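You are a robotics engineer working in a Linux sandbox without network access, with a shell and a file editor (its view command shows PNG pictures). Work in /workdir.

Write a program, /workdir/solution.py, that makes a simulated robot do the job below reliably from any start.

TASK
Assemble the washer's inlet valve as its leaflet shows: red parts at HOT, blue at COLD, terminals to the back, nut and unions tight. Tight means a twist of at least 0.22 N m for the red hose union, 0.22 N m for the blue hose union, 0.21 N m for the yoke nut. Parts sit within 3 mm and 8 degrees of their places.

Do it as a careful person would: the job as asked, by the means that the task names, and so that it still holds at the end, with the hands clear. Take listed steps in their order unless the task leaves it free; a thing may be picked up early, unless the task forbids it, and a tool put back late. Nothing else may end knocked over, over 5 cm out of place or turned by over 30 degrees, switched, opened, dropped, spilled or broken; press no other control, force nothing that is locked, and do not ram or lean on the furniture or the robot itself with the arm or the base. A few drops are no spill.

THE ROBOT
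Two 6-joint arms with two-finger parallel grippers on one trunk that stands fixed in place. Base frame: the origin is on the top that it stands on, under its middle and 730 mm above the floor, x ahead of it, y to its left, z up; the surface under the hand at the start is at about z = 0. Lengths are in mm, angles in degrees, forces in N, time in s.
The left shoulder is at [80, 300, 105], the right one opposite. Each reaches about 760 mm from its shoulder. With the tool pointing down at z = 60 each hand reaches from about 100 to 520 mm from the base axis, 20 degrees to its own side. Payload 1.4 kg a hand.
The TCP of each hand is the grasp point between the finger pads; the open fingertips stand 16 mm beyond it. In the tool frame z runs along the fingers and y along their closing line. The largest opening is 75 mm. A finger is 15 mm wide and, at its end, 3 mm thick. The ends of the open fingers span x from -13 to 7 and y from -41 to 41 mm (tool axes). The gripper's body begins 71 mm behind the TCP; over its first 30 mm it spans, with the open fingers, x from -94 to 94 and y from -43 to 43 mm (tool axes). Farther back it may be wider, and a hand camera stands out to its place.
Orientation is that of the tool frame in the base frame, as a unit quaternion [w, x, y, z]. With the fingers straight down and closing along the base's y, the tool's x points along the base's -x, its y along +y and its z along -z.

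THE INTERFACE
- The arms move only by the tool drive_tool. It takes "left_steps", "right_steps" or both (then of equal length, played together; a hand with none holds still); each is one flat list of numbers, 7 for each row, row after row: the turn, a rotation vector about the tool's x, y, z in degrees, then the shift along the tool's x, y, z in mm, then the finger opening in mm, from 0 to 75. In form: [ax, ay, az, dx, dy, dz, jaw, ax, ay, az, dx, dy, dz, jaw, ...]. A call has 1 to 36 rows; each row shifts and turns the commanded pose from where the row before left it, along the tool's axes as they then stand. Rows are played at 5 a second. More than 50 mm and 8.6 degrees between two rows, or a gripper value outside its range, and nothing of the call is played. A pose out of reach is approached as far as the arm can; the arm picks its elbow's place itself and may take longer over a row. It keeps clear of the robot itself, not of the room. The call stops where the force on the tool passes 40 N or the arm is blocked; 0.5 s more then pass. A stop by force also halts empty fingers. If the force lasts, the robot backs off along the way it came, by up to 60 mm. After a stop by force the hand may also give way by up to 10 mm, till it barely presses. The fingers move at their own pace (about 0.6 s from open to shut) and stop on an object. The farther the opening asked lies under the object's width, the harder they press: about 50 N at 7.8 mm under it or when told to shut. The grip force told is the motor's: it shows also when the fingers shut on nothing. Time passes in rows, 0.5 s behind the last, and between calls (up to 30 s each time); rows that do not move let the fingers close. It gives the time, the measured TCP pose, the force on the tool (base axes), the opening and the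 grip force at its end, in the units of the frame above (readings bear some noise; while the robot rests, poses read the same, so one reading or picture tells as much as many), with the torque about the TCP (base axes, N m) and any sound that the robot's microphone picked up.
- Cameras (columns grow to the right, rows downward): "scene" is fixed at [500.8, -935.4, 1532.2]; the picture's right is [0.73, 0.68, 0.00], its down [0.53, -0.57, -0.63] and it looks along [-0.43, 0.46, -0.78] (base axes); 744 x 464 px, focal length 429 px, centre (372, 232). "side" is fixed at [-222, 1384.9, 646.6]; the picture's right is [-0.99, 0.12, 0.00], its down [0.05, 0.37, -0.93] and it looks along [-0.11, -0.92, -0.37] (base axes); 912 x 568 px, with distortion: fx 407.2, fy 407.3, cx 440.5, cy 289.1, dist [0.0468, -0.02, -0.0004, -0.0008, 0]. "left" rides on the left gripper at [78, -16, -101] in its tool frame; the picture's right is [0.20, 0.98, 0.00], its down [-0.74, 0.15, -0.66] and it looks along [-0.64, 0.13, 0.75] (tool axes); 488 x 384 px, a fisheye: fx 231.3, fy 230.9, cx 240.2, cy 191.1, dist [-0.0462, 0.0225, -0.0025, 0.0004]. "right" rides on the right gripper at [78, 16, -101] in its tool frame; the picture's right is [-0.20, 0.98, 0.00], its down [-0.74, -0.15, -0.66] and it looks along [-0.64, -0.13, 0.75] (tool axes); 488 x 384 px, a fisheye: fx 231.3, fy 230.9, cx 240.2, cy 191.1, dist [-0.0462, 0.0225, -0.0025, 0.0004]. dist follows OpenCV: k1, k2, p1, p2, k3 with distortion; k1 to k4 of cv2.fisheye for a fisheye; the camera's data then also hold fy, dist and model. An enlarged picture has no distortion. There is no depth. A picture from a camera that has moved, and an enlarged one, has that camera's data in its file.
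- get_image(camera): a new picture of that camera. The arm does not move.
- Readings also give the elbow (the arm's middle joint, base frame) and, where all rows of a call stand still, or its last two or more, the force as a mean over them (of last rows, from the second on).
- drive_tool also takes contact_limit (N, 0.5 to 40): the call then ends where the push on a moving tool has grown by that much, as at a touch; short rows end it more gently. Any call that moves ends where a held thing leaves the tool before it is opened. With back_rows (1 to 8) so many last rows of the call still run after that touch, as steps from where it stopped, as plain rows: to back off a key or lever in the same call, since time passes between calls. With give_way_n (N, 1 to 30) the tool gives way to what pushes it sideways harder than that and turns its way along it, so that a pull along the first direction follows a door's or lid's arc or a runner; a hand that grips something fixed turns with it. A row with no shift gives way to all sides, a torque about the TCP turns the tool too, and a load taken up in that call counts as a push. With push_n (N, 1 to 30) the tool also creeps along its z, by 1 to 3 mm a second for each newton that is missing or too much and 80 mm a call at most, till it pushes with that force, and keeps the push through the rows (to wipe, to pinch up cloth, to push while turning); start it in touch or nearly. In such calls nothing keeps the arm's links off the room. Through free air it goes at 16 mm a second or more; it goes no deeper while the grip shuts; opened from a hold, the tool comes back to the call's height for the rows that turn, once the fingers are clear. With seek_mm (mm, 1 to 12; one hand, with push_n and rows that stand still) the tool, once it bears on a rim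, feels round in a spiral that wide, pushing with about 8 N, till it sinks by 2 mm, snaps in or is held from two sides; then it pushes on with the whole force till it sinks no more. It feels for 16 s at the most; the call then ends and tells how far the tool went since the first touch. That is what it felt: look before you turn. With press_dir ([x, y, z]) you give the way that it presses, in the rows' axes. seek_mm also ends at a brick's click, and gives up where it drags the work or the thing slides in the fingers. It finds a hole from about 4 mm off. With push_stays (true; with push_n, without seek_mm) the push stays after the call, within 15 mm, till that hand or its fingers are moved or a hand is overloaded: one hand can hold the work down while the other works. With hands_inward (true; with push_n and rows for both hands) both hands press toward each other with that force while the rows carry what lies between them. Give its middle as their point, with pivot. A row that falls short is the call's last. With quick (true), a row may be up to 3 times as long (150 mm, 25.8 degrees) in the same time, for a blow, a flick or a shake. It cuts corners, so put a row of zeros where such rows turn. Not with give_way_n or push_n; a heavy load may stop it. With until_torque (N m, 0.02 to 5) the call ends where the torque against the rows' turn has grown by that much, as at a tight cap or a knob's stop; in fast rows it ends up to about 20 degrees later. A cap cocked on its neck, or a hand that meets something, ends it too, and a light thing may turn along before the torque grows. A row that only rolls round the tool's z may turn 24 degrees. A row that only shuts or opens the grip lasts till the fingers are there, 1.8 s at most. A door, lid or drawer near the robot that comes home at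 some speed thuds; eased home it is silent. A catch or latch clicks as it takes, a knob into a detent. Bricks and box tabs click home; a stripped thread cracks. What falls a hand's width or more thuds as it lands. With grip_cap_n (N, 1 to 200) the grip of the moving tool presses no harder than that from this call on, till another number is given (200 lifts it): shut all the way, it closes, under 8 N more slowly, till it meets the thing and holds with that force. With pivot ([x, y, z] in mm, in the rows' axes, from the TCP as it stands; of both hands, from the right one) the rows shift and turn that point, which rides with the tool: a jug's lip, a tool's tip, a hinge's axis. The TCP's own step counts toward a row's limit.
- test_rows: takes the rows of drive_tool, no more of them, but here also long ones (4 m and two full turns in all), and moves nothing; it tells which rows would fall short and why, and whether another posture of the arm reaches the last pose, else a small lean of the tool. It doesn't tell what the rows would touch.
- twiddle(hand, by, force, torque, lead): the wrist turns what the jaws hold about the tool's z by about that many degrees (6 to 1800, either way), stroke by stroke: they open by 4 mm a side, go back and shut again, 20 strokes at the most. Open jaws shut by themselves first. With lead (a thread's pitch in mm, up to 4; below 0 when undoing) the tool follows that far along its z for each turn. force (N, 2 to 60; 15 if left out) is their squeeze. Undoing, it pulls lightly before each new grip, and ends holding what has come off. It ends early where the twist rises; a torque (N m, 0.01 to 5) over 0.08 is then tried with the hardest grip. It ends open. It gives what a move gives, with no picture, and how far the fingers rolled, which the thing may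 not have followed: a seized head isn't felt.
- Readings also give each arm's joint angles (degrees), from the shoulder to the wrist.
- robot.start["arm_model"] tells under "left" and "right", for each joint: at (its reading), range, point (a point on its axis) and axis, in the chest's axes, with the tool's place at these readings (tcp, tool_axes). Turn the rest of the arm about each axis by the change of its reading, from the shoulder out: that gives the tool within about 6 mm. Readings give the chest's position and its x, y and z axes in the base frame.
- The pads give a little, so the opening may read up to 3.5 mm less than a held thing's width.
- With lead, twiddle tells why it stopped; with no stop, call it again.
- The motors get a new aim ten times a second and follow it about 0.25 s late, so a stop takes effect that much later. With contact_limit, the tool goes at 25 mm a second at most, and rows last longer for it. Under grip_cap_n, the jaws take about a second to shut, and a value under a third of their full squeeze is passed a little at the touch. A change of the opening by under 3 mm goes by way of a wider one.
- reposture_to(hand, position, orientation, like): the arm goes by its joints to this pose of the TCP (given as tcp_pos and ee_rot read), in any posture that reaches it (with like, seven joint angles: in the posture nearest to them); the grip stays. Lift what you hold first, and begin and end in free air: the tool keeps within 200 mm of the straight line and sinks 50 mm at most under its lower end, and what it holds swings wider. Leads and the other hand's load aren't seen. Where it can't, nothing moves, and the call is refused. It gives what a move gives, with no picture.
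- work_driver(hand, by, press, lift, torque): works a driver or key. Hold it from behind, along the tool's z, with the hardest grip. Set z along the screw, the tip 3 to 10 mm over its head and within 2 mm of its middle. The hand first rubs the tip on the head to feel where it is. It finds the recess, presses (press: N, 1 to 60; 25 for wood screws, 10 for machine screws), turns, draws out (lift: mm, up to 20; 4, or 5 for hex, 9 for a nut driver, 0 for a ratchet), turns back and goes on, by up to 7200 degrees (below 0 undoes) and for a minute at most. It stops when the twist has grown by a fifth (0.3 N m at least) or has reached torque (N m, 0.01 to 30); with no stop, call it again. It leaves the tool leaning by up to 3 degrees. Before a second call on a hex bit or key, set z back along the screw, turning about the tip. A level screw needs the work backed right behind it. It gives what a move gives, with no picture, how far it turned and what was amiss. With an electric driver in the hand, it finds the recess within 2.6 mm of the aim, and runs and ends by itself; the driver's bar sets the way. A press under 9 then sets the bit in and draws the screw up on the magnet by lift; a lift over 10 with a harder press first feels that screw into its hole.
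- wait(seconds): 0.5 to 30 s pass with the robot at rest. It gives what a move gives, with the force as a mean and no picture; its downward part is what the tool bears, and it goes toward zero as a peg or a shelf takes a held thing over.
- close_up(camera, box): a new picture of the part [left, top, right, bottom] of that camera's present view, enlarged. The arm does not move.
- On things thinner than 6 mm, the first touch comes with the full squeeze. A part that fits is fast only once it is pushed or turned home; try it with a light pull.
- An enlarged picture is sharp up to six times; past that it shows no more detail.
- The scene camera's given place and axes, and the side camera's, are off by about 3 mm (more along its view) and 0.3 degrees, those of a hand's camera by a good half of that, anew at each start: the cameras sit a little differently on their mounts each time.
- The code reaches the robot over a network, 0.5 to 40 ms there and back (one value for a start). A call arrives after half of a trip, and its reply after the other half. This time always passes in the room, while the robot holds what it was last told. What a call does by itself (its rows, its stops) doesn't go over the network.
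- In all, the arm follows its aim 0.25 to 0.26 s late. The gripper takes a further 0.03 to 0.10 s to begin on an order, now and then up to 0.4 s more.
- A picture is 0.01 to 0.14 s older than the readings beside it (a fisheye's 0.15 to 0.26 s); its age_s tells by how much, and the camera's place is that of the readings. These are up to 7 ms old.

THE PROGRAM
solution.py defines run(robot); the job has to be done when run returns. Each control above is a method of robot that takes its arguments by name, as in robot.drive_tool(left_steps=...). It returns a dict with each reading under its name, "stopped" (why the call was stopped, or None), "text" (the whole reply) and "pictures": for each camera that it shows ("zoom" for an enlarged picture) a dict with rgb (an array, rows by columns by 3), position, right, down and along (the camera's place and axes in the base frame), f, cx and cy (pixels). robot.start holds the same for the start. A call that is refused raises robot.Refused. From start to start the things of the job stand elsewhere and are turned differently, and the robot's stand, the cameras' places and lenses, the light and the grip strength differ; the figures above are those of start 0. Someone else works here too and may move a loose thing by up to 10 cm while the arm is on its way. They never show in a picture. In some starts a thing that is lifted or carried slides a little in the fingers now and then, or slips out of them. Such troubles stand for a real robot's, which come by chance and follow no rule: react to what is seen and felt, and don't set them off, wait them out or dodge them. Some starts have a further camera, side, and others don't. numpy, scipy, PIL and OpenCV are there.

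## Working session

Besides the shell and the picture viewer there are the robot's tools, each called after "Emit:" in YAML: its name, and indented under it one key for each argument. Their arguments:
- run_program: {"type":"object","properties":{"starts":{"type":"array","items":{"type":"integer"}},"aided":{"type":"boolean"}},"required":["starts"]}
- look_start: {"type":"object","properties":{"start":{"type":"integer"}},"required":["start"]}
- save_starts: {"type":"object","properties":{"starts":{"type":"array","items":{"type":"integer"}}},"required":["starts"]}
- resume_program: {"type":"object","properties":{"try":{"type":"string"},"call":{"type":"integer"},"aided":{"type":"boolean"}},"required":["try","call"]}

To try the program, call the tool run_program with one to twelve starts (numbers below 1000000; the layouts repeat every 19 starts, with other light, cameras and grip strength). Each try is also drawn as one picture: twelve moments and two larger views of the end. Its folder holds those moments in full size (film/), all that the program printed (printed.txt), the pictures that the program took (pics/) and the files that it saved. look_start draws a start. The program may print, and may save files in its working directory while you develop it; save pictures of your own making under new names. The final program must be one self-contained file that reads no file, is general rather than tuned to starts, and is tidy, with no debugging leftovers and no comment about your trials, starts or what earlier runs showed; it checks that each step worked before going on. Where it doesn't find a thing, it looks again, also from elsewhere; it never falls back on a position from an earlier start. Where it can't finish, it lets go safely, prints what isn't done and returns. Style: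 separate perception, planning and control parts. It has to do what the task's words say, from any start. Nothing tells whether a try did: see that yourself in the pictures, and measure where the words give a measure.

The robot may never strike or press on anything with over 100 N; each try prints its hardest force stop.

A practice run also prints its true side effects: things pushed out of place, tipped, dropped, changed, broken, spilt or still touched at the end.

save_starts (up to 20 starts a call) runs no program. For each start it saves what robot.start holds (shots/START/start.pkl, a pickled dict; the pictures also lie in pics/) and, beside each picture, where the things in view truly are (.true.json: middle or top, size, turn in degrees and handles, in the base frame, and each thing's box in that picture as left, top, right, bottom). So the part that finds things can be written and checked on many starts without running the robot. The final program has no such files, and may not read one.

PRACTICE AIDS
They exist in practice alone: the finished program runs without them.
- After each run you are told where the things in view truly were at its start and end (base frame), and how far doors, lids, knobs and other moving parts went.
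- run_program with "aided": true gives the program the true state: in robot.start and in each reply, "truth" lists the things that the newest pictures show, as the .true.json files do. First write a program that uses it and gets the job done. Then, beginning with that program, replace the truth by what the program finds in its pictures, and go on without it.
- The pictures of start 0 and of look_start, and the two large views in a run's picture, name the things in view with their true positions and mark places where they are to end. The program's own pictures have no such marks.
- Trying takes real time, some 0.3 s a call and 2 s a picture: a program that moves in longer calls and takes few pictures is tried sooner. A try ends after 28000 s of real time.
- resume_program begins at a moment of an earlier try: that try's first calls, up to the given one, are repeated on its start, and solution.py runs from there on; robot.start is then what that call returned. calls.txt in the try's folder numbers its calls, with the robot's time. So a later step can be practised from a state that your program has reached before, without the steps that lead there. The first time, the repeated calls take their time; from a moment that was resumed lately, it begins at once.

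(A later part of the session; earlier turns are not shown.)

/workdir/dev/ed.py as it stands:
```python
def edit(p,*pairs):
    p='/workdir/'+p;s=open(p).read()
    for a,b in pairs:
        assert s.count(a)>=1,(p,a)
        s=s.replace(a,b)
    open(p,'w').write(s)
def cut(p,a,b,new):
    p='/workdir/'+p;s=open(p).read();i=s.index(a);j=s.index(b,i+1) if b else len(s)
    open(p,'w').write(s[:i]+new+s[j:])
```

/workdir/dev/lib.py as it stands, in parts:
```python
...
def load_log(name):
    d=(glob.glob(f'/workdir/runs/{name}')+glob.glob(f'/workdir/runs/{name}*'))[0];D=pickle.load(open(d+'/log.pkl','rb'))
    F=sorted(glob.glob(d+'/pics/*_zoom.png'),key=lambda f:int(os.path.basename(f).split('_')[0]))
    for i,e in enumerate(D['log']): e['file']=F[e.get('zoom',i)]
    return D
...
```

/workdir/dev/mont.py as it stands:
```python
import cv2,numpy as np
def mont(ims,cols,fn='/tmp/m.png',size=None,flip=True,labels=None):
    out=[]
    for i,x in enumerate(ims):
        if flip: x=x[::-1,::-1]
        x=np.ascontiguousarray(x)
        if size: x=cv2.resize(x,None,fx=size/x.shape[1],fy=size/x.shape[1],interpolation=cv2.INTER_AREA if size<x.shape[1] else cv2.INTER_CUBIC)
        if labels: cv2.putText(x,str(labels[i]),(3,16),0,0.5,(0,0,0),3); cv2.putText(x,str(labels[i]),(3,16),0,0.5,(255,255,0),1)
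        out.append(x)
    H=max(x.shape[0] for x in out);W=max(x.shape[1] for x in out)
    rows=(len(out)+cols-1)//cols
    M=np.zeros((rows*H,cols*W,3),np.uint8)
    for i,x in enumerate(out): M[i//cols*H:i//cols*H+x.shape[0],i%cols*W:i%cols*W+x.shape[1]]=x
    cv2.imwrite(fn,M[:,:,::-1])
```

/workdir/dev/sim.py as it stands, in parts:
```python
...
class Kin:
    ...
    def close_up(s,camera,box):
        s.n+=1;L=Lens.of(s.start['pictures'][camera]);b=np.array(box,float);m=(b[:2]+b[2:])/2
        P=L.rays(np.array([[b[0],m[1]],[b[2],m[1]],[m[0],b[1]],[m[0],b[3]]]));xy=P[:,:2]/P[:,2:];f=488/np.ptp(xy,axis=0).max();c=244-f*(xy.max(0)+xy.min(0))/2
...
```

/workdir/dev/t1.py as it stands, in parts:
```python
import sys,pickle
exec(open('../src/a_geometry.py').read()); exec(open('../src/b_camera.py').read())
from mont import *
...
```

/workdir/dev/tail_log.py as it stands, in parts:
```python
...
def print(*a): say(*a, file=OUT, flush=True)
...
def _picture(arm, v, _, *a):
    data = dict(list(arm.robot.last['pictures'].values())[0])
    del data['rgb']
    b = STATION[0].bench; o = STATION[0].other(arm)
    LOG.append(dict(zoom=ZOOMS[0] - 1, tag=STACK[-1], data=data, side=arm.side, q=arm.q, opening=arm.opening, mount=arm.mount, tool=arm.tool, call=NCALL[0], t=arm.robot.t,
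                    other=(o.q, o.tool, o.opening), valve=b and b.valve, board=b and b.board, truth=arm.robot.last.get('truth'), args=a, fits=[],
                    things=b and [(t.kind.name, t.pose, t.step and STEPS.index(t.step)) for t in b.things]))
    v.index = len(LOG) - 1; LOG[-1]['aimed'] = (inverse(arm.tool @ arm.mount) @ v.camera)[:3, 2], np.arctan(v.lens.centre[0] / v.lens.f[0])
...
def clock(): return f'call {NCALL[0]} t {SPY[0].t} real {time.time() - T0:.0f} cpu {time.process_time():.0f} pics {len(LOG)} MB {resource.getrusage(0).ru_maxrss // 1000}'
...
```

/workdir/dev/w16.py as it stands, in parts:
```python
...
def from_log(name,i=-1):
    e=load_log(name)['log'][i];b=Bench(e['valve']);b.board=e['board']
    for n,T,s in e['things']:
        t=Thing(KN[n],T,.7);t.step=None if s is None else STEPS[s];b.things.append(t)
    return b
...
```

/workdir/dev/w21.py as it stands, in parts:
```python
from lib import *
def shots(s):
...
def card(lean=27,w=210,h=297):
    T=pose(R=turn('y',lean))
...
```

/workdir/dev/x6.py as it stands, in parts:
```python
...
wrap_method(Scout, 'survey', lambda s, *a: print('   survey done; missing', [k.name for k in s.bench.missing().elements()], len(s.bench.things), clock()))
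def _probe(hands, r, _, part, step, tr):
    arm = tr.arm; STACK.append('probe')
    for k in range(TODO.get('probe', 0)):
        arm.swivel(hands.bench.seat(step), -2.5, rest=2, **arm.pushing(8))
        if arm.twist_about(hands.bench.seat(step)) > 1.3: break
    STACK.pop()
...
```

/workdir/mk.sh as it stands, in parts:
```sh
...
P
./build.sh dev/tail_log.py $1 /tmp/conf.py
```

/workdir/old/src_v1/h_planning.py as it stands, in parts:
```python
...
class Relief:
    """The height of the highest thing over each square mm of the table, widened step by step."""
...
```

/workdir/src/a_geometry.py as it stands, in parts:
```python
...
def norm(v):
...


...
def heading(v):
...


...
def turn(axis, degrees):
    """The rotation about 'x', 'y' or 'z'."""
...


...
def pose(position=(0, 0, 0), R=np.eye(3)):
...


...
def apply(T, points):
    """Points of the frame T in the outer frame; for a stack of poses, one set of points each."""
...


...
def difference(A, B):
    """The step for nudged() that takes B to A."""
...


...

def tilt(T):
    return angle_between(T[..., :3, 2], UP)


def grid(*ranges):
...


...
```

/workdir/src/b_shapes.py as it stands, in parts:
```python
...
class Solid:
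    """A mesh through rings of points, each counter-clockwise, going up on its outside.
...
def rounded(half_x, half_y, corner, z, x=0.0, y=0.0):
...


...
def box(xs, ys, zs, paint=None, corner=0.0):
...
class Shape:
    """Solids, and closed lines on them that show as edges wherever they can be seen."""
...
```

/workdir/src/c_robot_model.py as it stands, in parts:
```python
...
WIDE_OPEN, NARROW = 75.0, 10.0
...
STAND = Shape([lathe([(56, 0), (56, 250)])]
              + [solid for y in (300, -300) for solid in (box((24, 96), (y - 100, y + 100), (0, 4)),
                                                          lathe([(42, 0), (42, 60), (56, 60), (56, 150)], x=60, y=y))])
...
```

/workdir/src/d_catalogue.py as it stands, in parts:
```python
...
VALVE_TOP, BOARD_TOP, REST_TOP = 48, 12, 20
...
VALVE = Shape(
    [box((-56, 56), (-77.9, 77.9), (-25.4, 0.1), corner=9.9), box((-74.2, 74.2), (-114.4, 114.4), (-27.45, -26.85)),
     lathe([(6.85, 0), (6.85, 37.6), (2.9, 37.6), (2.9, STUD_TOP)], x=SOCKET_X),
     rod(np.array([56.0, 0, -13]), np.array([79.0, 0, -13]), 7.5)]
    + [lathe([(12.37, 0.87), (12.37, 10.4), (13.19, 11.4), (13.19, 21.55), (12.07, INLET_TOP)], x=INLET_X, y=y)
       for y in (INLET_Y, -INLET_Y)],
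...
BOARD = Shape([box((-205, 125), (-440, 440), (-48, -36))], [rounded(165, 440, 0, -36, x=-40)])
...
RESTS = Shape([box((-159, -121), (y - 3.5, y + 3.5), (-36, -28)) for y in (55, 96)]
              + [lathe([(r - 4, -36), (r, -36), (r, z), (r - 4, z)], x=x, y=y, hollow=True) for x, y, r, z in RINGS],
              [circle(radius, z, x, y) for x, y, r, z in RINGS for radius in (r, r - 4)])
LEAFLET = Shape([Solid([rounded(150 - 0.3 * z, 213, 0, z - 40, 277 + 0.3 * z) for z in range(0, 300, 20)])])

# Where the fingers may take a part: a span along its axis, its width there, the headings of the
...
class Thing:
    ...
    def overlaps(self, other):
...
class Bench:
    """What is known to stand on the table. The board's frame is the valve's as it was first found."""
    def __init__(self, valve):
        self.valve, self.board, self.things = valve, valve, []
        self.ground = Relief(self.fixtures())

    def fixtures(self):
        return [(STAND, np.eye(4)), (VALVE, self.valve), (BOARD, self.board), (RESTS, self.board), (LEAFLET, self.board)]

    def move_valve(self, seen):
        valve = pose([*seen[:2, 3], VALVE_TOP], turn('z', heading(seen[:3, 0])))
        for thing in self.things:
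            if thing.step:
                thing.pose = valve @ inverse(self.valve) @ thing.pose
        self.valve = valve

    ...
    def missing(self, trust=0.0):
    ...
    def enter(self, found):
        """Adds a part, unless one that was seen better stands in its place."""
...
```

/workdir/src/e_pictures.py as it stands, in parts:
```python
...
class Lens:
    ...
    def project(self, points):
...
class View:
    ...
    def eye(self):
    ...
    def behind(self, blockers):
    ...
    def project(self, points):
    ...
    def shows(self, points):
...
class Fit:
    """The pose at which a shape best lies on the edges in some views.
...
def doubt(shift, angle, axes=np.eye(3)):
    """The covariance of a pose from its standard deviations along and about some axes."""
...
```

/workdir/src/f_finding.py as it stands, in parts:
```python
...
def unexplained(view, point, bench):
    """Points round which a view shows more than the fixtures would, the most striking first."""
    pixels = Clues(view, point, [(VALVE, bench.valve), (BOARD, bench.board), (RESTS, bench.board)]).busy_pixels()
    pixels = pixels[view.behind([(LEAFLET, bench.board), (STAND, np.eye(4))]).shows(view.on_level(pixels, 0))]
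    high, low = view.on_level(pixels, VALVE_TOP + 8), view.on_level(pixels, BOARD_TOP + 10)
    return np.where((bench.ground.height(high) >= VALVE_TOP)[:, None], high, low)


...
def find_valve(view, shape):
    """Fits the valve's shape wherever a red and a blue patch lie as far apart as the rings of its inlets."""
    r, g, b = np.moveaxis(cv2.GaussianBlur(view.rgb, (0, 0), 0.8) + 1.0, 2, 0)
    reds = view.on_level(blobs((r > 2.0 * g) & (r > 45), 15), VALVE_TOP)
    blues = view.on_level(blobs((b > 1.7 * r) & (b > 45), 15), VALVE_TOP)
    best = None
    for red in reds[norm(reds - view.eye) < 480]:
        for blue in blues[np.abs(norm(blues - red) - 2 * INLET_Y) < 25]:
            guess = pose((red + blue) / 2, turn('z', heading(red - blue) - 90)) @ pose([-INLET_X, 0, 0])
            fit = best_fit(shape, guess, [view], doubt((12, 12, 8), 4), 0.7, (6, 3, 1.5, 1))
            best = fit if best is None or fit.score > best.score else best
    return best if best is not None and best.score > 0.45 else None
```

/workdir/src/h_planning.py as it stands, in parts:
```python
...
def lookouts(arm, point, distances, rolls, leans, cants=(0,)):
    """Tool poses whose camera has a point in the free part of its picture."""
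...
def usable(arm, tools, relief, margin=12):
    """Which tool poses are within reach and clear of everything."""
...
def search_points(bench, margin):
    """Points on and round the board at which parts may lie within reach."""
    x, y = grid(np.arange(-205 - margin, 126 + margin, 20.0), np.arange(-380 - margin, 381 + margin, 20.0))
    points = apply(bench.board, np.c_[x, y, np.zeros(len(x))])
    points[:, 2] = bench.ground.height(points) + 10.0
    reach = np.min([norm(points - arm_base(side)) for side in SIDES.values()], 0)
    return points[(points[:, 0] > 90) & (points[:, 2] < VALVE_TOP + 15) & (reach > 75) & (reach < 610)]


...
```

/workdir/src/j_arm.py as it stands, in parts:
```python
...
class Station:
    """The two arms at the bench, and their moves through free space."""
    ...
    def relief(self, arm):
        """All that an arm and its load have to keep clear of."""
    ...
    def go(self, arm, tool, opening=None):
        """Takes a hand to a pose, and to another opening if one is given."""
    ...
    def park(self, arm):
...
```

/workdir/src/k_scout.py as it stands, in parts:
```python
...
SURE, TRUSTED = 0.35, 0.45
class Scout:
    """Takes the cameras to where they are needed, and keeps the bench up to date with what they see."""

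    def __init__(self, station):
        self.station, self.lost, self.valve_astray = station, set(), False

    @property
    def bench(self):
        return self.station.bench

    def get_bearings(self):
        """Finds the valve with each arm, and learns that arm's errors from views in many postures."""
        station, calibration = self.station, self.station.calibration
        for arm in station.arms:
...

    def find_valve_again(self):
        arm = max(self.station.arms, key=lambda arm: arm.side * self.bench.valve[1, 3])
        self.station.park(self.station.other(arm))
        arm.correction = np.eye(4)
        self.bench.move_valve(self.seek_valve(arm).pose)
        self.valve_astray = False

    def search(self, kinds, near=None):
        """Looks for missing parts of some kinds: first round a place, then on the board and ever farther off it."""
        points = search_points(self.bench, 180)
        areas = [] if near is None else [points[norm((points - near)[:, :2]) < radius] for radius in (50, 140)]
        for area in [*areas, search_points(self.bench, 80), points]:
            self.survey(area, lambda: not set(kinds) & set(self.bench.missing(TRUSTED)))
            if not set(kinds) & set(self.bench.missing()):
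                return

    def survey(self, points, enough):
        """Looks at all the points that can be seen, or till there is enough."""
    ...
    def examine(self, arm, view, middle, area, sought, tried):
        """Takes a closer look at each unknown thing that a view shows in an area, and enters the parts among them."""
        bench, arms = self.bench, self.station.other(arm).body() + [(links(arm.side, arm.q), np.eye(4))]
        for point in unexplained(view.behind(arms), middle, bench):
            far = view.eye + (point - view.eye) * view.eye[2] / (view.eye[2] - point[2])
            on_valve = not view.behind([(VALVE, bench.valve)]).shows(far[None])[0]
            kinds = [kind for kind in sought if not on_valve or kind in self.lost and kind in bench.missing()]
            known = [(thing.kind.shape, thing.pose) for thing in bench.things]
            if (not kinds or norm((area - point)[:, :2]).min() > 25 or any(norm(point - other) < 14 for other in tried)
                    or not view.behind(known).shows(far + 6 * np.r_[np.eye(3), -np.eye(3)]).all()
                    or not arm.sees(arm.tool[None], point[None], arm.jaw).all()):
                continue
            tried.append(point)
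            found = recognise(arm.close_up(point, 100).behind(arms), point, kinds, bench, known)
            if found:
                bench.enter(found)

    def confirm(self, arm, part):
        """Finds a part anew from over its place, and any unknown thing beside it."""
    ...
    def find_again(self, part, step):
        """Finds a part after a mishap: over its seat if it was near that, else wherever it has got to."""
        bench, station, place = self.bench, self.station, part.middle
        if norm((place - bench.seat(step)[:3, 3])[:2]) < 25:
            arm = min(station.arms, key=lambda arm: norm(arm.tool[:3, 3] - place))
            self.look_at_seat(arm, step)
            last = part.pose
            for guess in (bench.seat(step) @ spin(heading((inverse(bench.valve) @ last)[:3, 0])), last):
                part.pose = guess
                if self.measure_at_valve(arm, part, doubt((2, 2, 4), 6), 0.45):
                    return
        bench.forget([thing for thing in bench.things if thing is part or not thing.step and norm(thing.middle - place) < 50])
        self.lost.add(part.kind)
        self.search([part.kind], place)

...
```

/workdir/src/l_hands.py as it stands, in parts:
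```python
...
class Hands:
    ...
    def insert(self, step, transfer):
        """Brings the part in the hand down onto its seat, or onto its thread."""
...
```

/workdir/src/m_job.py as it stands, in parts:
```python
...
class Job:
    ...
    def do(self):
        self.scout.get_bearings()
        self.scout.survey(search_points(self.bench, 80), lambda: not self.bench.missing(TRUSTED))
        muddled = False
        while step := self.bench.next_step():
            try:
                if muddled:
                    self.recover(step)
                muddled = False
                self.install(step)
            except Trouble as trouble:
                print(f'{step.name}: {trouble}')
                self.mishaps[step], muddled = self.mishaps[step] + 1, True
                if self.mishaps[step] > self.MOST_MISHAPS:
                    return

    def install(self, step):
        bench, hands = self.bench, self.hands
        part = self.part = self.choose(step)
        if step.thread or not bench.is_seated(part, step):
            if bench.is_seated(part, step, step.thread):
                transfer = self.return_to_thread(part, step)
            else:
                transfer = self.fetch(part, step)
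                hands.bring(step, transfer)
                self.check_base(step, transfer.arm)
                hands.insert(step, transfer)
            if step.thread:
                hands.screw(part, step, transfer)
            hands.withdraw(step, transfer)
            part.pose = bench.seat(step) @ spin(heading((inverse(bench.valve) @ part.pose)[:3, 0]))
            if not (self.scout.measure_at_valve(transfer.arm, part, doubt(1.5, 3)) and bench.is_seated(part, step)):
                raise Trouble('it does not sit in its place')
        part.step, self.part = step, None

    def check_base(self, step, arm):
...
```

View /tmp/m.png

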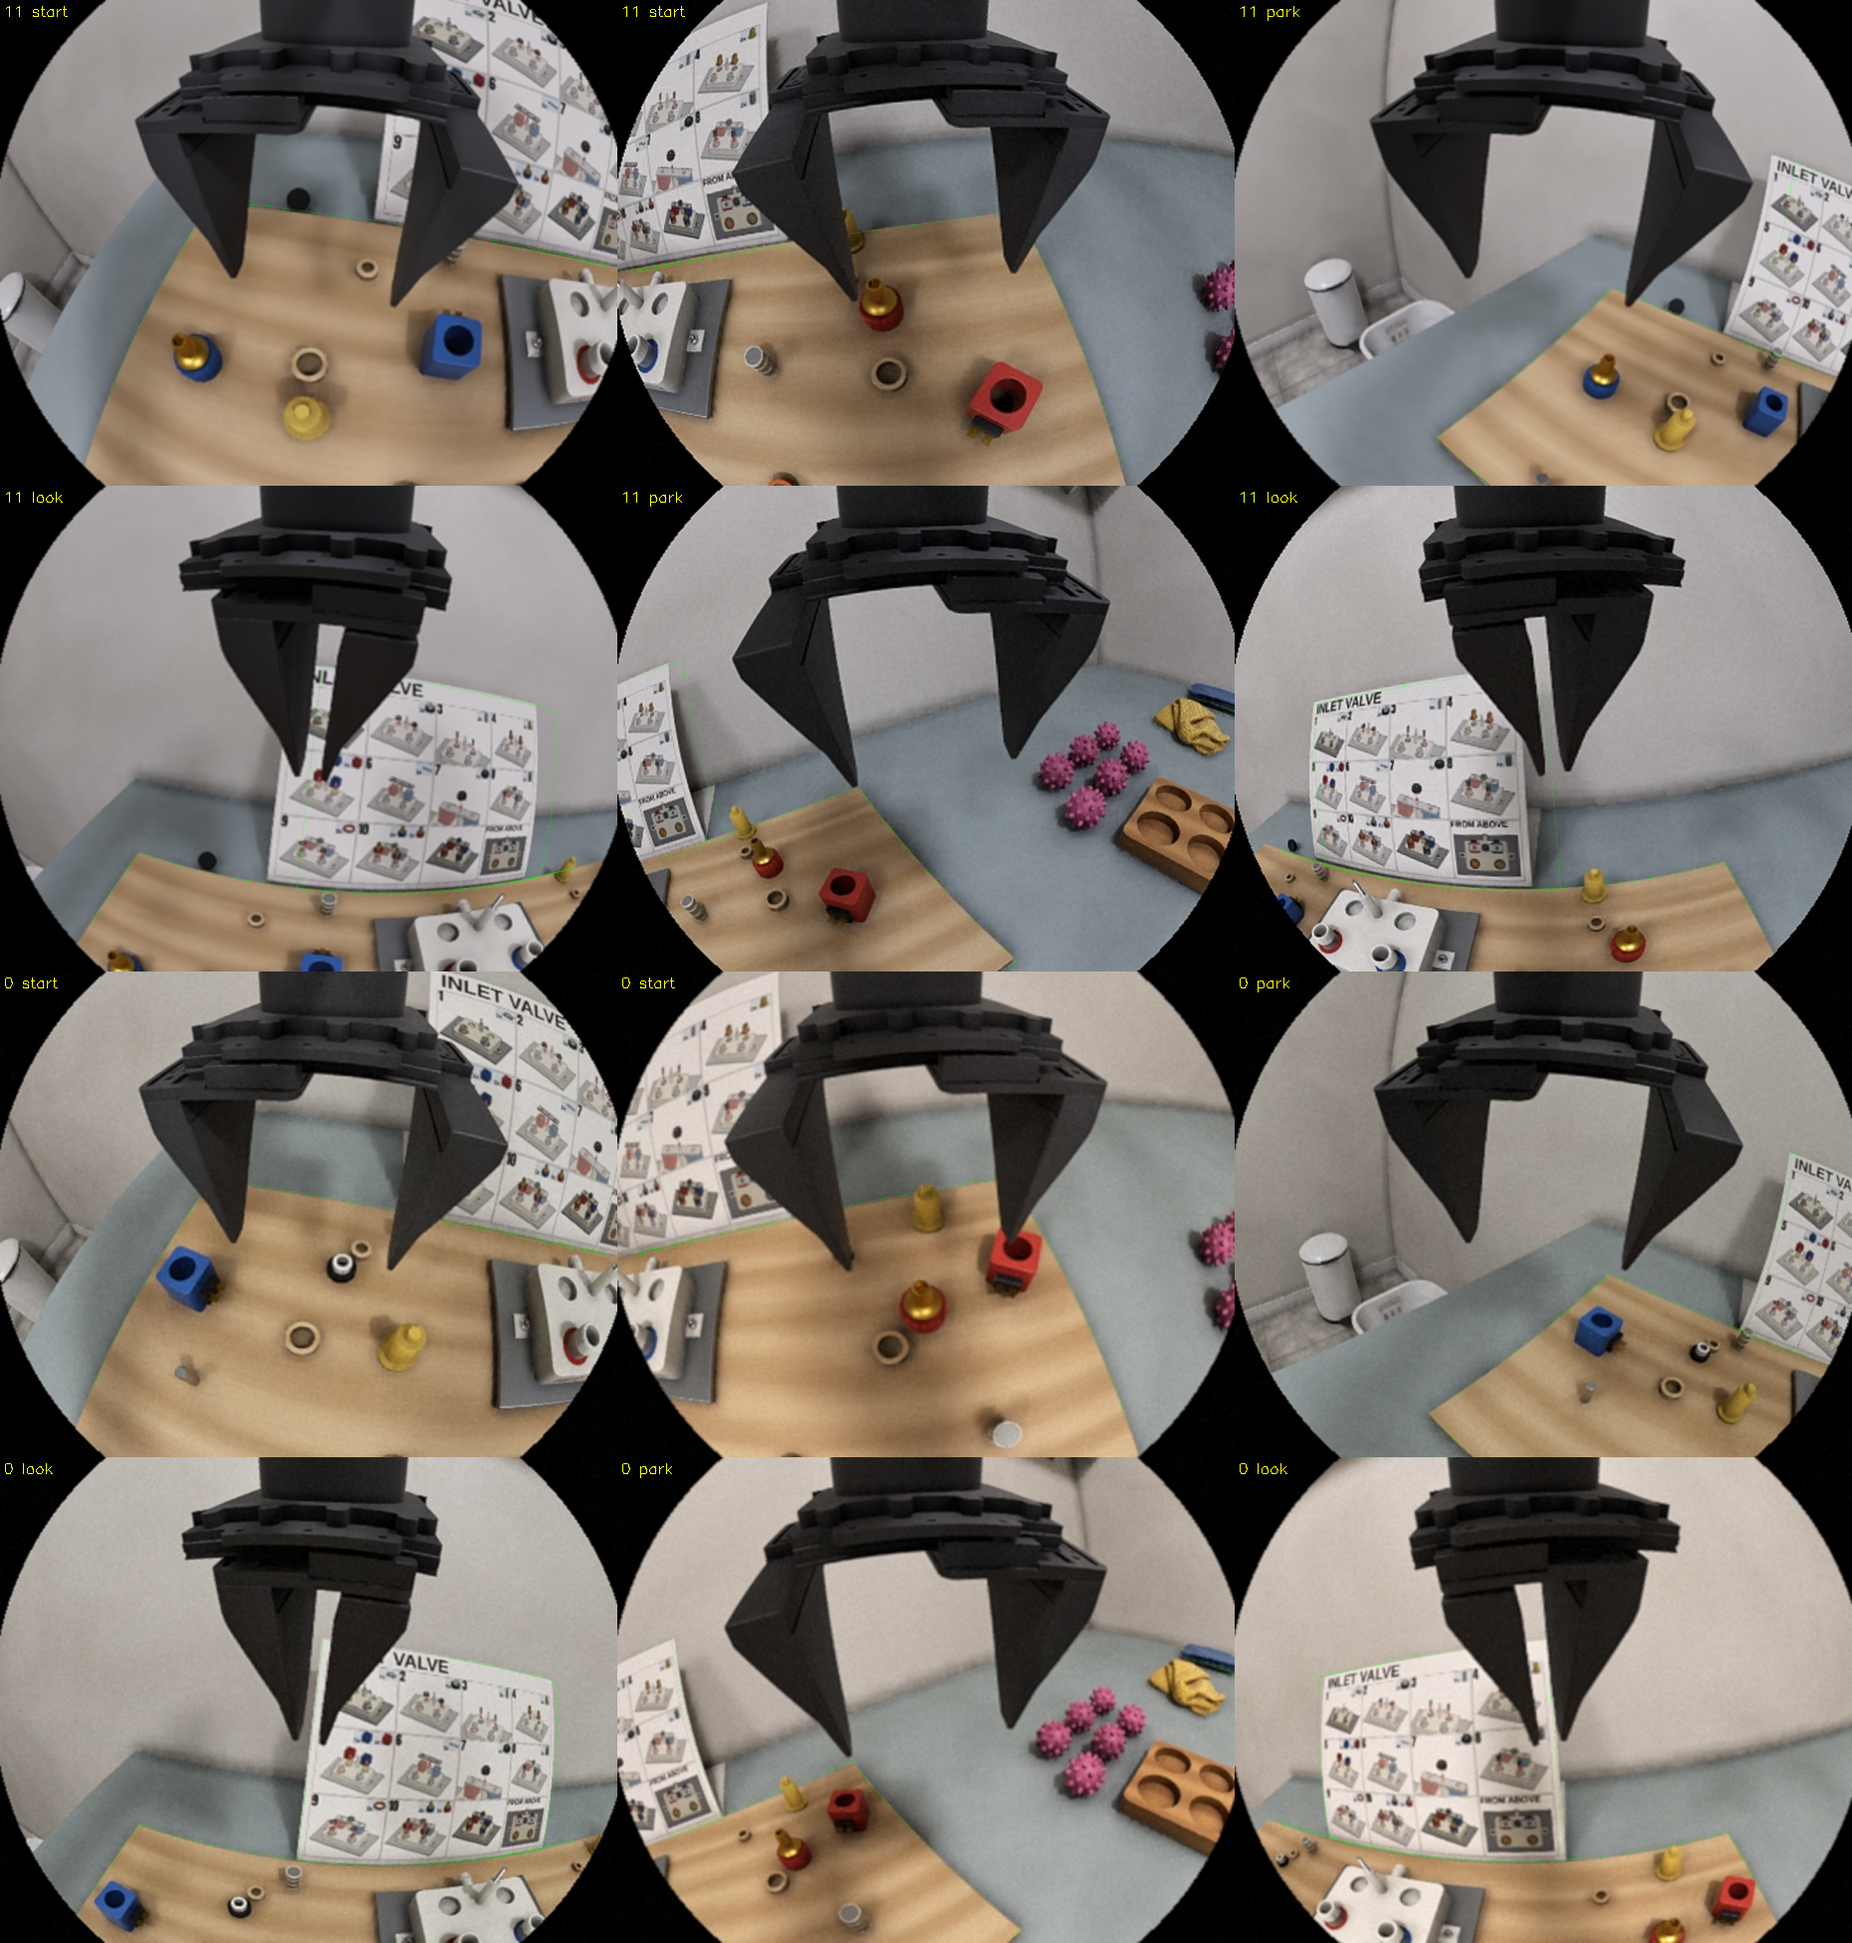

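```bash
cd /workdir/dev && export OMP_NUM_THREADS=1 OPENBLAS_NUM_THREADS=1 && rm -f /tmp/m.png; cat > w22.py <<'E'
from w21 import *
ims=[]
for s in (0,2):
    V,S=shots(s);views=[v.behind([(BOARD,V)]) for t,v in S]
    f=Fit(card(),V@pose([132,0,-48]),views,doubt((5,5,2),(.3,2,1)),(6,3,2,1));print(f.score,difference(f.pose,V@pose([132,0,-48])))
    C=f.pose@pose(R=turn('y',27));Z,Y=np.meshgrid(np.arange(310,-10,-.5),np.arange(230,-230,-.5),indexing='ij');P=apply(C,np.c_[0*Y.ravel(),Y.ravel(),Z.ravel()])
    acc=np.zeros((len(P),3));w=np.zeros(len(P))
    for v in views:
        ok=v.shows(P)*(v.lens.f[0]/norm(P-v.eye))**6;uv=np.float32(v.project(P)).reshape(*Y.shape,2);acc+=ok[:,None]*cv2.remap(v.rgb,uv[...,0],uv[...,1],cv2.INTER_CUBIC).reshape(-1,3);w+=ok
    im=np.uint8(acc/np.maximum(w,1e-9)[:,None]).reshape(*Y.shape,3);ims.append(im)
    g=cv2.cvtColor(im,cv2.COLOR_RGB2GRAY).astype(np.float32);r=cv2.GaussianBlur(g,(0,0),8)-g
    from scipy.signal import find_peaks
    a=np.median(r[100:580],0);k=find_peaks(a,height=3,distance=8)[0];print('y',Y[0,k],a[k].round())
    a=np.median(r[:,60:860],1);k=find_peaks(a,height=3,distance=8)[0];print('z',Z[k,0],a[k].round())
mont(ims,2,flip=False)
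E
python3 w22.py; python3 - <<'E'
import sys;sys.path.insert(0,'/workdir/dev')
from lib import *
for n in ('036_start30',):
    print({(t['name'],tuple(t['centre'])) for e in load_log(n)['log'][:70] for t in e['truth'] or [] if t['name']=='plunger'})
E
```

```text
0.5833533840605722 [ 0.57  2.17  3.5   0.07  2.23 -0.01]
y [ 212.   200.5  140.5  100.    -1.  -105.  -205.5 -219. ] [31.  7.  5. 13.  4.  6.  3. 18.]
z [300.5 182.   94.   49.5  31.5   7.   -1. ] [11.  8.  5.  4.  3.  5. 73.]
0.6117119724575784 [-0.85  3.42  6.89 -0.19  2.74 -0.03]
y [ 211.   198.5   99.5   -1.5 -103.  -186.  -195.  -215.5] [24.  4.  9.  6. 11.  3.  3. 13.]
z [300.  266.  179.5  93.   32.5   7.   -2. ] [12.  4.  6.  4.  3.  5. 67.]
{('plunger', (239.0, 364.0, 26.0)), ('plunger', (229.0, -194.0, 26.0))}
```

View /tmp/m.png

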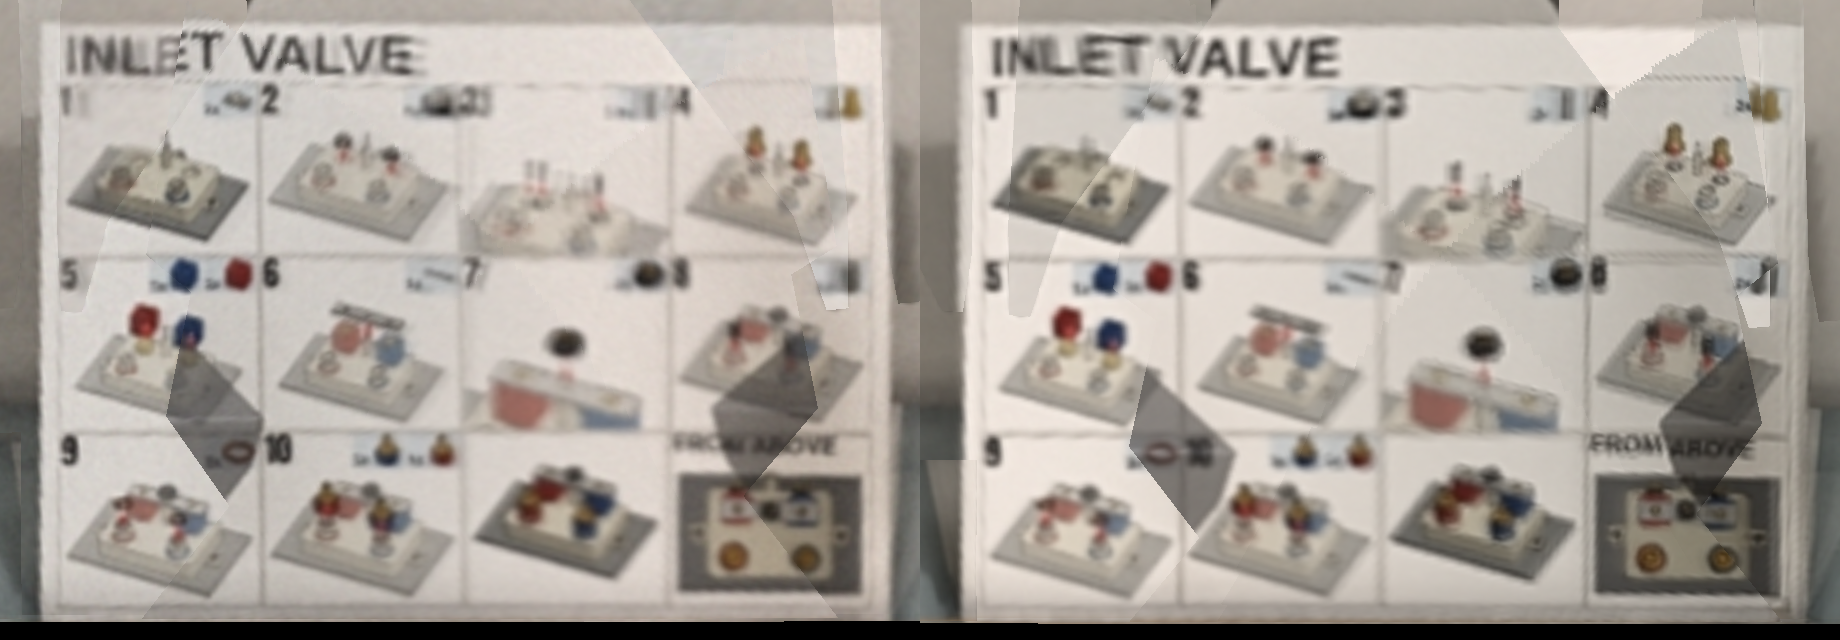

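```bash
cd /workdir/dev && export OMP_NUM_THREADS=1 OPENBLAS_NUM_THREADS=1 && cat > w23.py <<'E'
from w21 import *
C=pose([0,0,5],turn('y',30))
CARD=Shape([Solid(apply(C,box((0,1),(-210,210),(0,297)).rings))],[apply(C,[[0,-110,13],[0,-200,13],[0,-200,73],[0,-110,73]])])
for s in (11,12,6,0,3,7,15,4,16,2):
    V,S=shots(s);G=V@pose([132,0,-48]);out=[]
    for tags in (('start',),('park',),('look',),('start','park')):
        views=[v.behind([(BOARD,V),(VALVE,V)]) for t,v in S if t in tags];t=time.time()
        F=[Fit(CARD,G,views,doubt((15,40,4),(.5,1,3)),(10,6,3,2),G@pose([x,y,0])) for x,y in zip(*grid([0,20],range(-80,81,20)))]
        F.sort(key=lambda f:-f.score);d=difference(F[0].pose,G);r=[f.score for f in F if abs(difference(f.pose,F[0].pose)[1])>10]
        out.append(f'{F[0].score:.2f}/{max(r):.2f} [{d[0]:3.0f} {d[1]:3.0f} {d[5]:4.1f}]')
    print(s,' | '.join(out),round(time.time()-t,1))
E
python3 w23.py
```

```text
11 0.83/0.81 [  1 -34 -0.3] | 0.78/0.46 [ 16  40 -2.0] | 0.63/0.59 [  6  41 -0.8] | 0.65/0.43 [ -5  40 -0.5] 0.5
12 0.74/0.73 [  0  22  0.3] | 0.87/0.48 [  7  21  0.7] | 0.68/0.48 [  4  20  0.2] | 0.68/0.57 [  1  22  0.4] 0.5
6 0.63/0.60 [  3  31  1.0] | 0.65/0.61 [ -1  16 -0.6] | 0.64/0.50 [  5  18 -0.7] | 0.61/0.45 [  1  15 -0.5] 0.5
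0 0.90/0.83 [  1   4  0.2] | 0.68/0.56 [  5   1 -0.3] | 0.60/0.50 [  2   3 -0.1] | 0.69/0.53 [  0   3  0.6] 0.5
3 0.63/0.54 [  3  -1 -1.1] | 0.69/0.54 [  4   2 -1.0] | 0.66/0.61 [  0   1 -0.1] | 0.64/0.37 [  1  -0 -1.9] 0.5
7 0.88/0.76 [ -3   5 -0.1] | 0.65/0.43 [  2   3 -0.5] | 0.69/0.46 [  3   5 -0.7] | 0.63/0.48 [  6   2 -0.4] 0.4
15 0.77/0.72 [  6  -7 -0.5] | 0.81/0.52 [  2   7 -0.3] | 0.66/0.51 [ -1  -4 -0.1] | 0.68/0.55 [  0   6  0.4] 0.5
4 0.74/0.65 [ -0  17 -0.7] | 0.72/0.49 [  1  11 -2.8] | 0.64/0.46 [  5  13 -1.0] | 0.67/0.42 [ -3   9 -0.1] 0.5
16 0.58/0.53 [ 14  -4 -0.5] | 0.63/0.60 [-11  10  0.6] | 0.64/0.46 [  2   3  0.0] | 0.52/0.35 [ -2   1 -0.4] 0.5
2 0.80/0.78 [ -3   4 -0.3] | 0.89/0.60 [ -2   4 -0.2] | 0.67/0.53 [ -0   2  0.4] | 0.77/0.63 [ -2   4 -0.7] 0.5
```

```bash
cd /workdir/dev && export OMP_NUM_THREADS=1 OPENBLAS_NUM_THREADS=1 && cat > w23.py <<'E'
from w21 import *
C=pose([0,0,5],turn('y',30))
CARD=Shape([Solid(apply(C,box((0,1),(-210,210),(0,297)).rings))],[apply(C,[[0,-110,13],[0,-200,13],[0,-200,73],[0,-110,73]])])
for s in (11,12,6,0,3,7,15,4,16,2):
    V,S=shots(s);G=V@pose([132,0,-48]);out=[]
    for tags in (('look',),('park','look'),('start','look'),('start','park'),('start','park','look')):
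        views=[v.behind([(BOARD,V),(VALVE,V)]) for t,v in S if t in tags];t=time.time()
        F=[Fit(CARD,G,views,doubt((15,40,4),(.5,1,3)),(12,8,5),G@pose([x,y,0])) for x,y in zip(*grid([0,20],range(-80,81,16)))]
        F.sort(key=lambda f:-f.score);d=difference(F[0].pose,G);r=[f.score for f in F if abs(difference(f.pose,F[0].pose)[1])>12]
        out.append(f'{F[0].score:.2f}/{max(r):.2f} [{d[0]:3.0f} {d[1]:3.0f} {d[5]:4.1f}]')
    print(s,' | '.join(out),round(time.time()-t,1))
E
python3 w23.py
```

```text
11 0.65/0.45 [  6  41 -0.9] | 0.64/0.36 [  6  40 -0.7] | 0.62/0.43 [  6  41 -0.7] | 0.64/0.49 [ -4  33  0.2] | 0.60/0.38 [  6  40 -0.6] 0.7
12 0.70/0.45 [  4  21  0.1] | 0.67/0.43 [  4  21 -0.1] | 0.68/0.43 [  3  21  0.1] | 0.69/0.55 [  2  22  0.5] | 0.65/0.40 [  3  21 -0.0] 0.7
6 0.68/0.50 [  5  18 -0.7] | 0.61/0.44 [  7  17 -0.5] | 0.57/0.50 [  6  19 -0.9] | 0.61/0.48 [  1  15 -0.7] | 0.56/0.43 [  7  17 -0.4] 0.7
0 0.62/0.50 [  1   3 -0.2] | 0.64/0.40 [  1   2 -0.0] | 0.63/0.46 [  1   3 -0.3] | 0.68/0.56 [  9   0 -0.1] | 0.63/0.45 [  1   3 -0.0] 0.7
3 0.69/0.49 [  0   1 -0.1] | 0.65/0.43 [  0   0 -0.1] | 0.65/0.40 [  0   2 -0.3] | 0.66/0.49 [  0   0 -2.0] | 0.62/0.49 [ -1  -1  0.2] 0.7
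7 0.69/0.46 [  3   5 -0.6] | 0.60/0.37 [  3   3 -0.2] | 0.68/0.44 [  3   5 -0.8] | 0.63/0.44 [  5   2 -0.2] | 0.58/0.42 [  2   4 -0.3] 0.7
15 0.63/0.47 [  3   4 -0.2] | 0.57/0.43 [  3   5 -0.6] | 0.60/0.47 [  3   4 -0.2] | 0.72/0.55 [  1   7  0.1] | 0.56/0.37 [  3   5 -0.5] 0.7
4 0.64/0.48 [  6  14 -1.1] | 0.57/0.41 [  5  13 -1.0] | 0.57/0.45 [  5  13 -0.9] | 0.63/0.44 [ -1  15 -0.2] | 0.52/0.40 [  3   8 -0.1] 0.7
16 0.67/0.44 [  2   3 -0.0] | 0.55/0.41 [  2   2  0.3] | 0.61/0.47 [  3   3 -0.1] | 0.54/0.37 [ -2   1 -0.5] | 0.55/0.42 [  2   3  0.2] 0.7
2 0.70/0.55 [ -0   2  0.4] | 0.67/0.37 [ -0   5 -0.1] | 0.64/0.47 [ -2   3  0.1] | 0.77/0.32 [ -3   4 -0.1] | 0.63/0.37 [ -1   5 -0.1] 0.7
```

```bash
cd /workdir && cat > /tmp/e2.py <<'E'
import sys; sys.path.insert(0,'/workdir/dev')
from ed import *
edit('src/d_catalogue.py',
("""LEAFLET = Shape([Solid([rounded(150 - 0.3 * z, 213, 0, z - 40, 277 + 0.3 * z) for z in range(0, 300, 20)])])
""","""
# The leaflet leans back behind the board; its frame lies on the table under the middle of its lower edge.
LEANING, BEHIND_BOARD = pose([0, 0, 5], turn('y', 30)), pose([134, 0, -VALVE_TOP])
LEAFLET = Shape([Solid(apply(LEANING, box((0, 1), (-210, 210), (0, 297)).rings))],
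                [apply(LEANING, [[0, -110, 13], [0, -200, 13], [0, -200, 73], [0, -110, 73]])])


def leaflet_room(margin):
    \"\"\"The room that the leaflet takes up with its prop, and a margin to each side.\"\"\"
    return Shape([Solid([rounded(150 - 0.29 * z, 210 + margin, 0, z, 144 + 0.29 * z) for z in range(0, 300, 22)])])

"""),
("""        self.valve, self.board, self.things = valve, valve, []
        self.ground = Relief(self.fixtures())

    def fixtures(self):
        return [(STAND, np.eye(4)), (VALVE, self.valve), (BOARD, self.board), (RESTS, self.board), (LEAFLET, self.board)]
""","""        self.valve, self.board, self.things = valve, valve, []
        self.place_leaflet(valve @ BEHIND_BOARD, margin=55)

    def place_leaflet(self, seen, margin):
        self.leaflet = leaflet_room(margin), levelled(seen, 0)
        self.ground = Relief(self.fixtures())

    def fixtures(self):
        return [(STAND, np.eye(4)), (VALVE, self.valve), (BOARD, self.board), (RESTS, self.board), self.leaflet]
"""),
("""        valve = pose([*seen[:2, 3], VALVE_TOP], turn('z', heading(seen[:3, 0])))
""","""        valve = levelled(seen, VALVE_TOP)
"""))
edit('src/a_geometry.py',("""def tilt(T):""","""def levelled(T, height):
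    return pose([*T[:2, 3], height], turn('z', heading(T[:3, 0])))


def tilt(T):"""))
edit('src/f_finding.py',("view.behind([(LEAFLET, bench.board), (STAND, np.eye(4))])","view.behind([bench.leaflet, (STAND, np.eye(4))])"),
("""    return best if best is not None and best.score > 0.45 else None
""","""    return best if best is not None and best.score > 0.45 else None


def find_leaflet(views, guess):
    starts = guess @ pose(np.column_stack(grid([0, 20], range(-96, 97, 16), [0])))
    best = max((Fit(LEAFLET, guess, views, doubt((15, 40, 4), (0.5, 1, 3)), (12, 8, 5), start) for start in starts),
               key=lambda fit: fit.score)
    return best if best.score > 0.55 else None
"""))
edit('src/h_planning.py',("(points[:, 2] < VALVE_TOP + 15)","(points[:, 2] < VALVE_TOP + 12)"))
edit('src/k_scout.py',
("self.station, self.lost, self.valve_astray = station, set(), False","self.station, self.letdowns, self.valve_astray = station, [], False"),
("""    def find_valve_again(self):""","""    def seek_leaflet(self):
        \"\"\"Looks at the leaflet from both sides. Till it is found, the hands give it a wide berth.\"\"\"
        station, bench, guess = self.station, self.bench, self.bench.leaflet[1]
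        for aside in (210, 130, 290):
            views = []
            for arm in station.arms:
                tools = lookouts(arm, apply(guess, [35, aside * arm.side, 70]), [380, 420], [0], [30, 40])
                for tool in tools[usable(arm, tools, station.relief(arm), 18)][:1]:
                    station.go(arm, tool, NARROW)
                    views.append(arm.close_up(apply(guess, LEAFLET.middle), 600).behind([(BOARD, bench.board)]))
                    station.park(arm)
            if fit := find_leaflet(views, guess):
                bench.place_leaflet(fit.pose, margin=7)
                return

    def find_valve_again(self):"""),
("""        for area in [*areas, search_points(self.bench, 80), points]:
            self.survey(area, lambda: not set(kinds) & set(self.bench.missing(TRUSTED)))
            if not set(kinds) & set(self.bench.missing()):
                return
""","""        for area in [*areas, search_points(self.bench, 80)]:
            self.survey(area, lambda: not set(kinds) & set(self.bench.missing(TRUSTED)))
        self.survey(points, lambda: not set(kinds) & set(self.bench.missing()))
"""),
("""            kinds = [kind for kind in sought if not on_valve or kind in self.lost and kind in bench.missing()]
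""","""            lost = [part.kind for part in self.letdowns if part.kind in bench.missing()]
            kinds = [kind for kind in sought if not on_valve or kind in lost]
"""),
("""            if found:
                bench.enter(found)
""","""            if found:
                found.trust *= 0.8 ** sum(part.kind is found.kind and part.overlaps(found) for part in self.letdowns)
                bench.enter(found)
"""),
("        self.lost.add(part.kind)\n","        self.letdowns.append(part)\n"),
('''    """Takes the cameras to where they are needed, and keeps the bench up to date with what they see."""
''','''    """Takes the cameras to where they are needed, and keeps the bench up to date with what they see.

    letdowns: parts as they were taken to be at a mishap; each makes a like find in its place less trusted.
    """
'''))
edit('src/m_job.py',("""        self.scout.get_bearings()
""","""        self.scout.get_bearings()
        self.scout.seek_leaflet()
"""),("        part.step, self.part = step, None\n","        part.step, part.trust, self.part = step, 1.0, None\n"))
edit('dev/tail_log.py',("board=b and b.board,","board=b and b.board, leaflet=b and b.leaflet[1],"),
("def _probe(","""_find_leaflet = find_leaflet
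def find_leaflet(views, guess):
    f = _find_leaflet(views, guess); print('   leaflet', len(views), f and (round(f.score, 2), difference(f.pose, guess)), clock()); return f
def _probe("""))
edit('dev/w16.py',("b.board=e['board']","b.board=e['board'];b.place_leaflet(e['leaflet'] if 'leaflet' in e else b.board@BEHIND_BOARD,7)"))
edit('dev/feas.py',("odd=[]","b.place_leaflet(b.board@BEHIND_BOARD,7)"))
E
python3 /tmp/e2.py; cd dev; export OMP_NUM_THREADS=1 OPENBLAS_NUM_THREADS=1; python3 lint.py; python3 - <<'E'
from lib import *
from sim import Kin
for x,y in((422,120),(372,-80)):
  st=Station(Kin(5));st.bench=Bench(pose([x,y,48.]))
  for a in st.arms: st.park(a)
  sc=Scout(st);t=time.time();sc.seek_leaflet();print(st.arms[0].robot.n,time.time()-t,len(search_points(st.bench,80)))
E
time timeout 550 python3 feas.py 90 3 6 7 9 11 12 15 16 2>&1 | cut -c1-200
```

```text
undefined set()
unused ['_', 'TODO', 'CALLS', 'run', 'truth']
attrs []
6 1.9880025386810303 1089
6 1.867680549621582 1028
3 plunger guide at HOT [175.  30.  14.] 98 ['r43>35t20 r20>20F', 'l28>35t35 r20>20F', 'l38>35t25 r20>20F', 'l7>7t98 r43>35t20 r20>20F']
3 coil at COLD [188. 213.  22.] 19 []
3 hose union at COLD [195. 126.  28.] 26 []
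6 diaphragm at HOT [205. 246.  15.] 46 []
6 plunger guide at COLD [ 577. -337.   23.] NONE
6 coil at COLD [559. 250.  21.] 16 []
7 plunger guide at HOT [169. 201.  14.] 98 ['r43>35t20 l20>20F', 'l28>35t35 l20>20F', 'l36>35t30 l20>20F', 'l2>2t98 r43>35t20 l20>20F']
7 strainer at HOT [561. 256.  16.] NONE
7 hose union at COLD [134. 347.  14.] 113 ['l28>28t113 l43>35t35 r15>15F', 'NONE', 'l34>34t113 r43>35t35 r15>15F', 'l30>30t113 r43>35t35 r15>15F']
9 plunger guide at HOT [595. 300.  14.] 98 ['l16>16t98 r43>35t20 l20>20F', 'NONE', 'l27>27t98 l45>35t20 l20>20F', 'NONE']
9 plunger guide at COLD [ 572. -228.   23.] NONE
9 coil at HOT [191.  44.  22.] 18 []
9 coil at COLD [253. 366.  29.] l5>5t0 r25>25F
9 hose union at COLD [194. 233.  28.] 23 []
11 diaphragm at HOT [566. 356.  11.] 123 ['l30>30t123 r43>35t45 l15>15F', 'l17>17t123 r43>35t45 l15>15F', 'l30>30t123 r43>35t45 l15>15F', 'l18>18t123 l43>35t45 l15>15F']
11 coil at HOT [ 341. -330.   29.] r5>5t0 l20>20F
12 coil at COLD [316. 404.  29.] l10>10t0 r25>25F
15 diaphragm at HOT [204. 126.  14.] 42 []
15 plunger guide at HOT [591. 304.  14.] 98 ['l19>19t98 r43>35t20 l20>20F', 'NONE', 'l27>35t40 l20>20F', 'NONE']
15 coil at HOT [ 406. -179.   29.] r5>5t0 l20>20F
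15 coil at COLD [480. 181.  29.] l15>15t0 r25>25F
15 strainer at HOT [176. 324.   9.] 90 ['l16>16t90 l45>45F', 'l25>25t90 r45>45F', 'l18>18t90 r45>45F', 'l30>30t90 r45>45F']
15 hose union at COLD [195. 262.  28.] 26 []Traceback (most recent call last):
  File "/tmp/e2.py", line 99, in <module>
    edit('dev/tail_log.py',("board=b and b.board,","board=b and b.board, leaflet=b and b.leaflet[1],"),
    ~~~~^^^^^^^^^^^^^^^^^^^^^^^^^^^^^^^^^^^^^^^^^^^^^^^^^^^^^^^^^^^^^^^^^^^^^^^^^^^^^^^^^^^^^^^^^^^^^^^
    ("def _probe(","""_find_leaflet = find_leaflet
    ^^^^^^^^^^^^^^^^^^^^^^^^^^^^^^^^^^^^^^^^^^^^^^
    def find_leaflet(views, guess):
    ^^^^^^^^^^^^^^^^^^^^^^^^^^^^^^^
        f = _find_leaflet(views, guess); print('   leaflet', len(views), f and (round(f.score, 2), difference(f.pose, guess)), clock()); return f
        ^^^^^^^^^^^^^^^^^^^^^^^^^^^^^^^^^^^^^^^^^^^^^^^^^^^^^^^^^^^^^^^^^^^^^^^^^^^^^^^^^^^^^^^^^^^^^^^^^^^^^^^^^^^^^^^^^^^^^^^^^^^^^^^^^^^^^^^^^
    def _probe("""))
    ^^^^^^^^^^^^^^^^
  File "/workdir/dev/ed.py", line 4, in edit
    assert s.count(a)>=1,(p,a)
           ^^^^^^^^^^^^^
AssertionError: ('/workdir/dev/tail_log.py', 'def _probe(')

real	1m12.409s
user	1m10.361s
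sys	0m2.002s
```

```bash
cd /workdir && cat > /tmp/e3.py <<'E'
import sys; sys.path.insert(0,'/workdir/dev')
from ed import *
edit('dev/tail_log.py',("board=b and b.board,","board=b and b.board, leaflet=b and b.leaflet[1],"))
edit('dev/x6.py',("def _probe(","""_find_leaflet = find_leaflet
def find_leaflet(views, guess):
    f = _find_leaflet(views, guess); print('   leaflet', len(views), f and (round(f.score, 2), difference(f.pose, guess)), clock()); return f
def _probe("""))
edit('dev/w16.py',("b.board=e['board']","b.board=e['board'];b.place_leaflet(e['leaflet'] if 'leaflet' in e else b.board@BEHIND_BOARD,7)"))
edit('dev/feas.py',("odd=[]","b.place_leaflet(b.board@BEHIND_BOARD@pose([0,{11:40,12:21,6:18,4:14}.get(s,3),0]),7)"))
E
python3 /tmp/e3.py; cd dev; export OMP_NUM_THREADS=1 OPENBLAS_NUM_THREADS=1; (timeout 550 python3 feas.py 90 0 1 2 4 5 6 7 8 9  2>&1 | cut -c1-200 > /tmp/f1 &  timeout 550 python3 feas.py 90 10 11 12 13 14 15 16 17 18 2>&1 | cut -c1-200 >/tmp/f2; wait); cat /tmp/f1 /tmp/f2 | grep -v "\[\]"
```

```text
0 coil at HOT [ 423. -367.   29.] r10>10t0 l20>20F
0 coil at COLD [401. 397.  29.] l10>10t0 r25>25F
1 hose union at HOT [ 389. -214.   34.] r5>5t0 l10>10F
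2 coil at HOT [185.  11.  17.] r0>0t0 l20>20F
4 coil at HOT [ 189. -215.   17.] r20>20t0 r20>20F
4 coil at COLD [439. 328.  29.] l10>10t0 r25>25F
5 coil at HOT [ 521. -253.   17.] r15>15t0 l20>20F
7 plunger guide at HOT [169. 201.  14.] 98 ['r43>35t20 l20>20F', 'l28>35t35 l20>20F', 'l36>35t30 l20>20F', 'l2>2t98 r43>35t20 l20>20F']
7 hose union at COLD [134. 347.  14.] 113 ['l28>28t113 l43>35t35 r15>15F', 'NONE', 'l34>34t113 r43>35t35 r15>15F', 'l30>30t113 r43>35t35 r15>15F']
9 plunger guide at HOT [595. 300.  14.] 98 ['l19>19t98 r43>35t20 l20>20F', 'l26>26t98 r43>35t20 l20>20F', 'l41>35t25 l20>20F', 'l41>35t25 l20>20F']
9 coil at COLD [253. 366.  29.] l5>5t0 r25>25F
10 diaphragm at HOT [517. 352.  11.] 121 ['l6>6t121 l46>35t40 r15>15F', 'l9>9t121 r46>35t40 r15>15F', 'l6>6t121 l46>35t40 r15>15F', 'l11>11t121 l46>35t40 r15>15F']
10 coil at HOT [ 266. -349.   29.] r0>0t0 l20>20F
11 diaphragm at HOT [566. 356.  11.] 123 ['l30>30t123 r43>35t45 l15>15F', 'l17>17t123 r43>35t45 l15>15F', 'l30>30t123 r43>35t45 l15>15F', 'l18>18t123 l43>35t45 l15>15F']
11 coil at HOT [ 341. -330.   29.] r5>5t0 l20>20F
12 coil at COLD [316. 404.  29.] l10>10t0 r25>25F
13 coil at COLD [390. 299.  29.] l5>5t0 r25>25F
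14 coil at HOT [219.  11.  29.] r5>5t0 l20>20F
14 coil at COLD [365. 407.  29.] l5>5t0 l25>25F
15 plunger guide at HOT [591. 304.  14.] 98 ['l19>19t98 r43>35t20 l20>20F', 'l26>26t98 r43>35t20 l20>20F', 'l36>35t30 l20>20F', 'l41>35t25 l20>20F']
15 coil at HOT [ 406. -179.   29.] r5>5t0 l20>20F
15 coil at COLD [480. 181.  29.] l15>15t0 r25>25F
15 strainer at HOT [176. 324.   9.] 90 ['l16>16t90 l45>45F', 'l25>25t90 r45>45F', 'l18>18t90 r45>45F', 'l30>30t90 r45>45F']
18 coil at COLD [327. 299.  29.] l0>0t0 r25>25F
```

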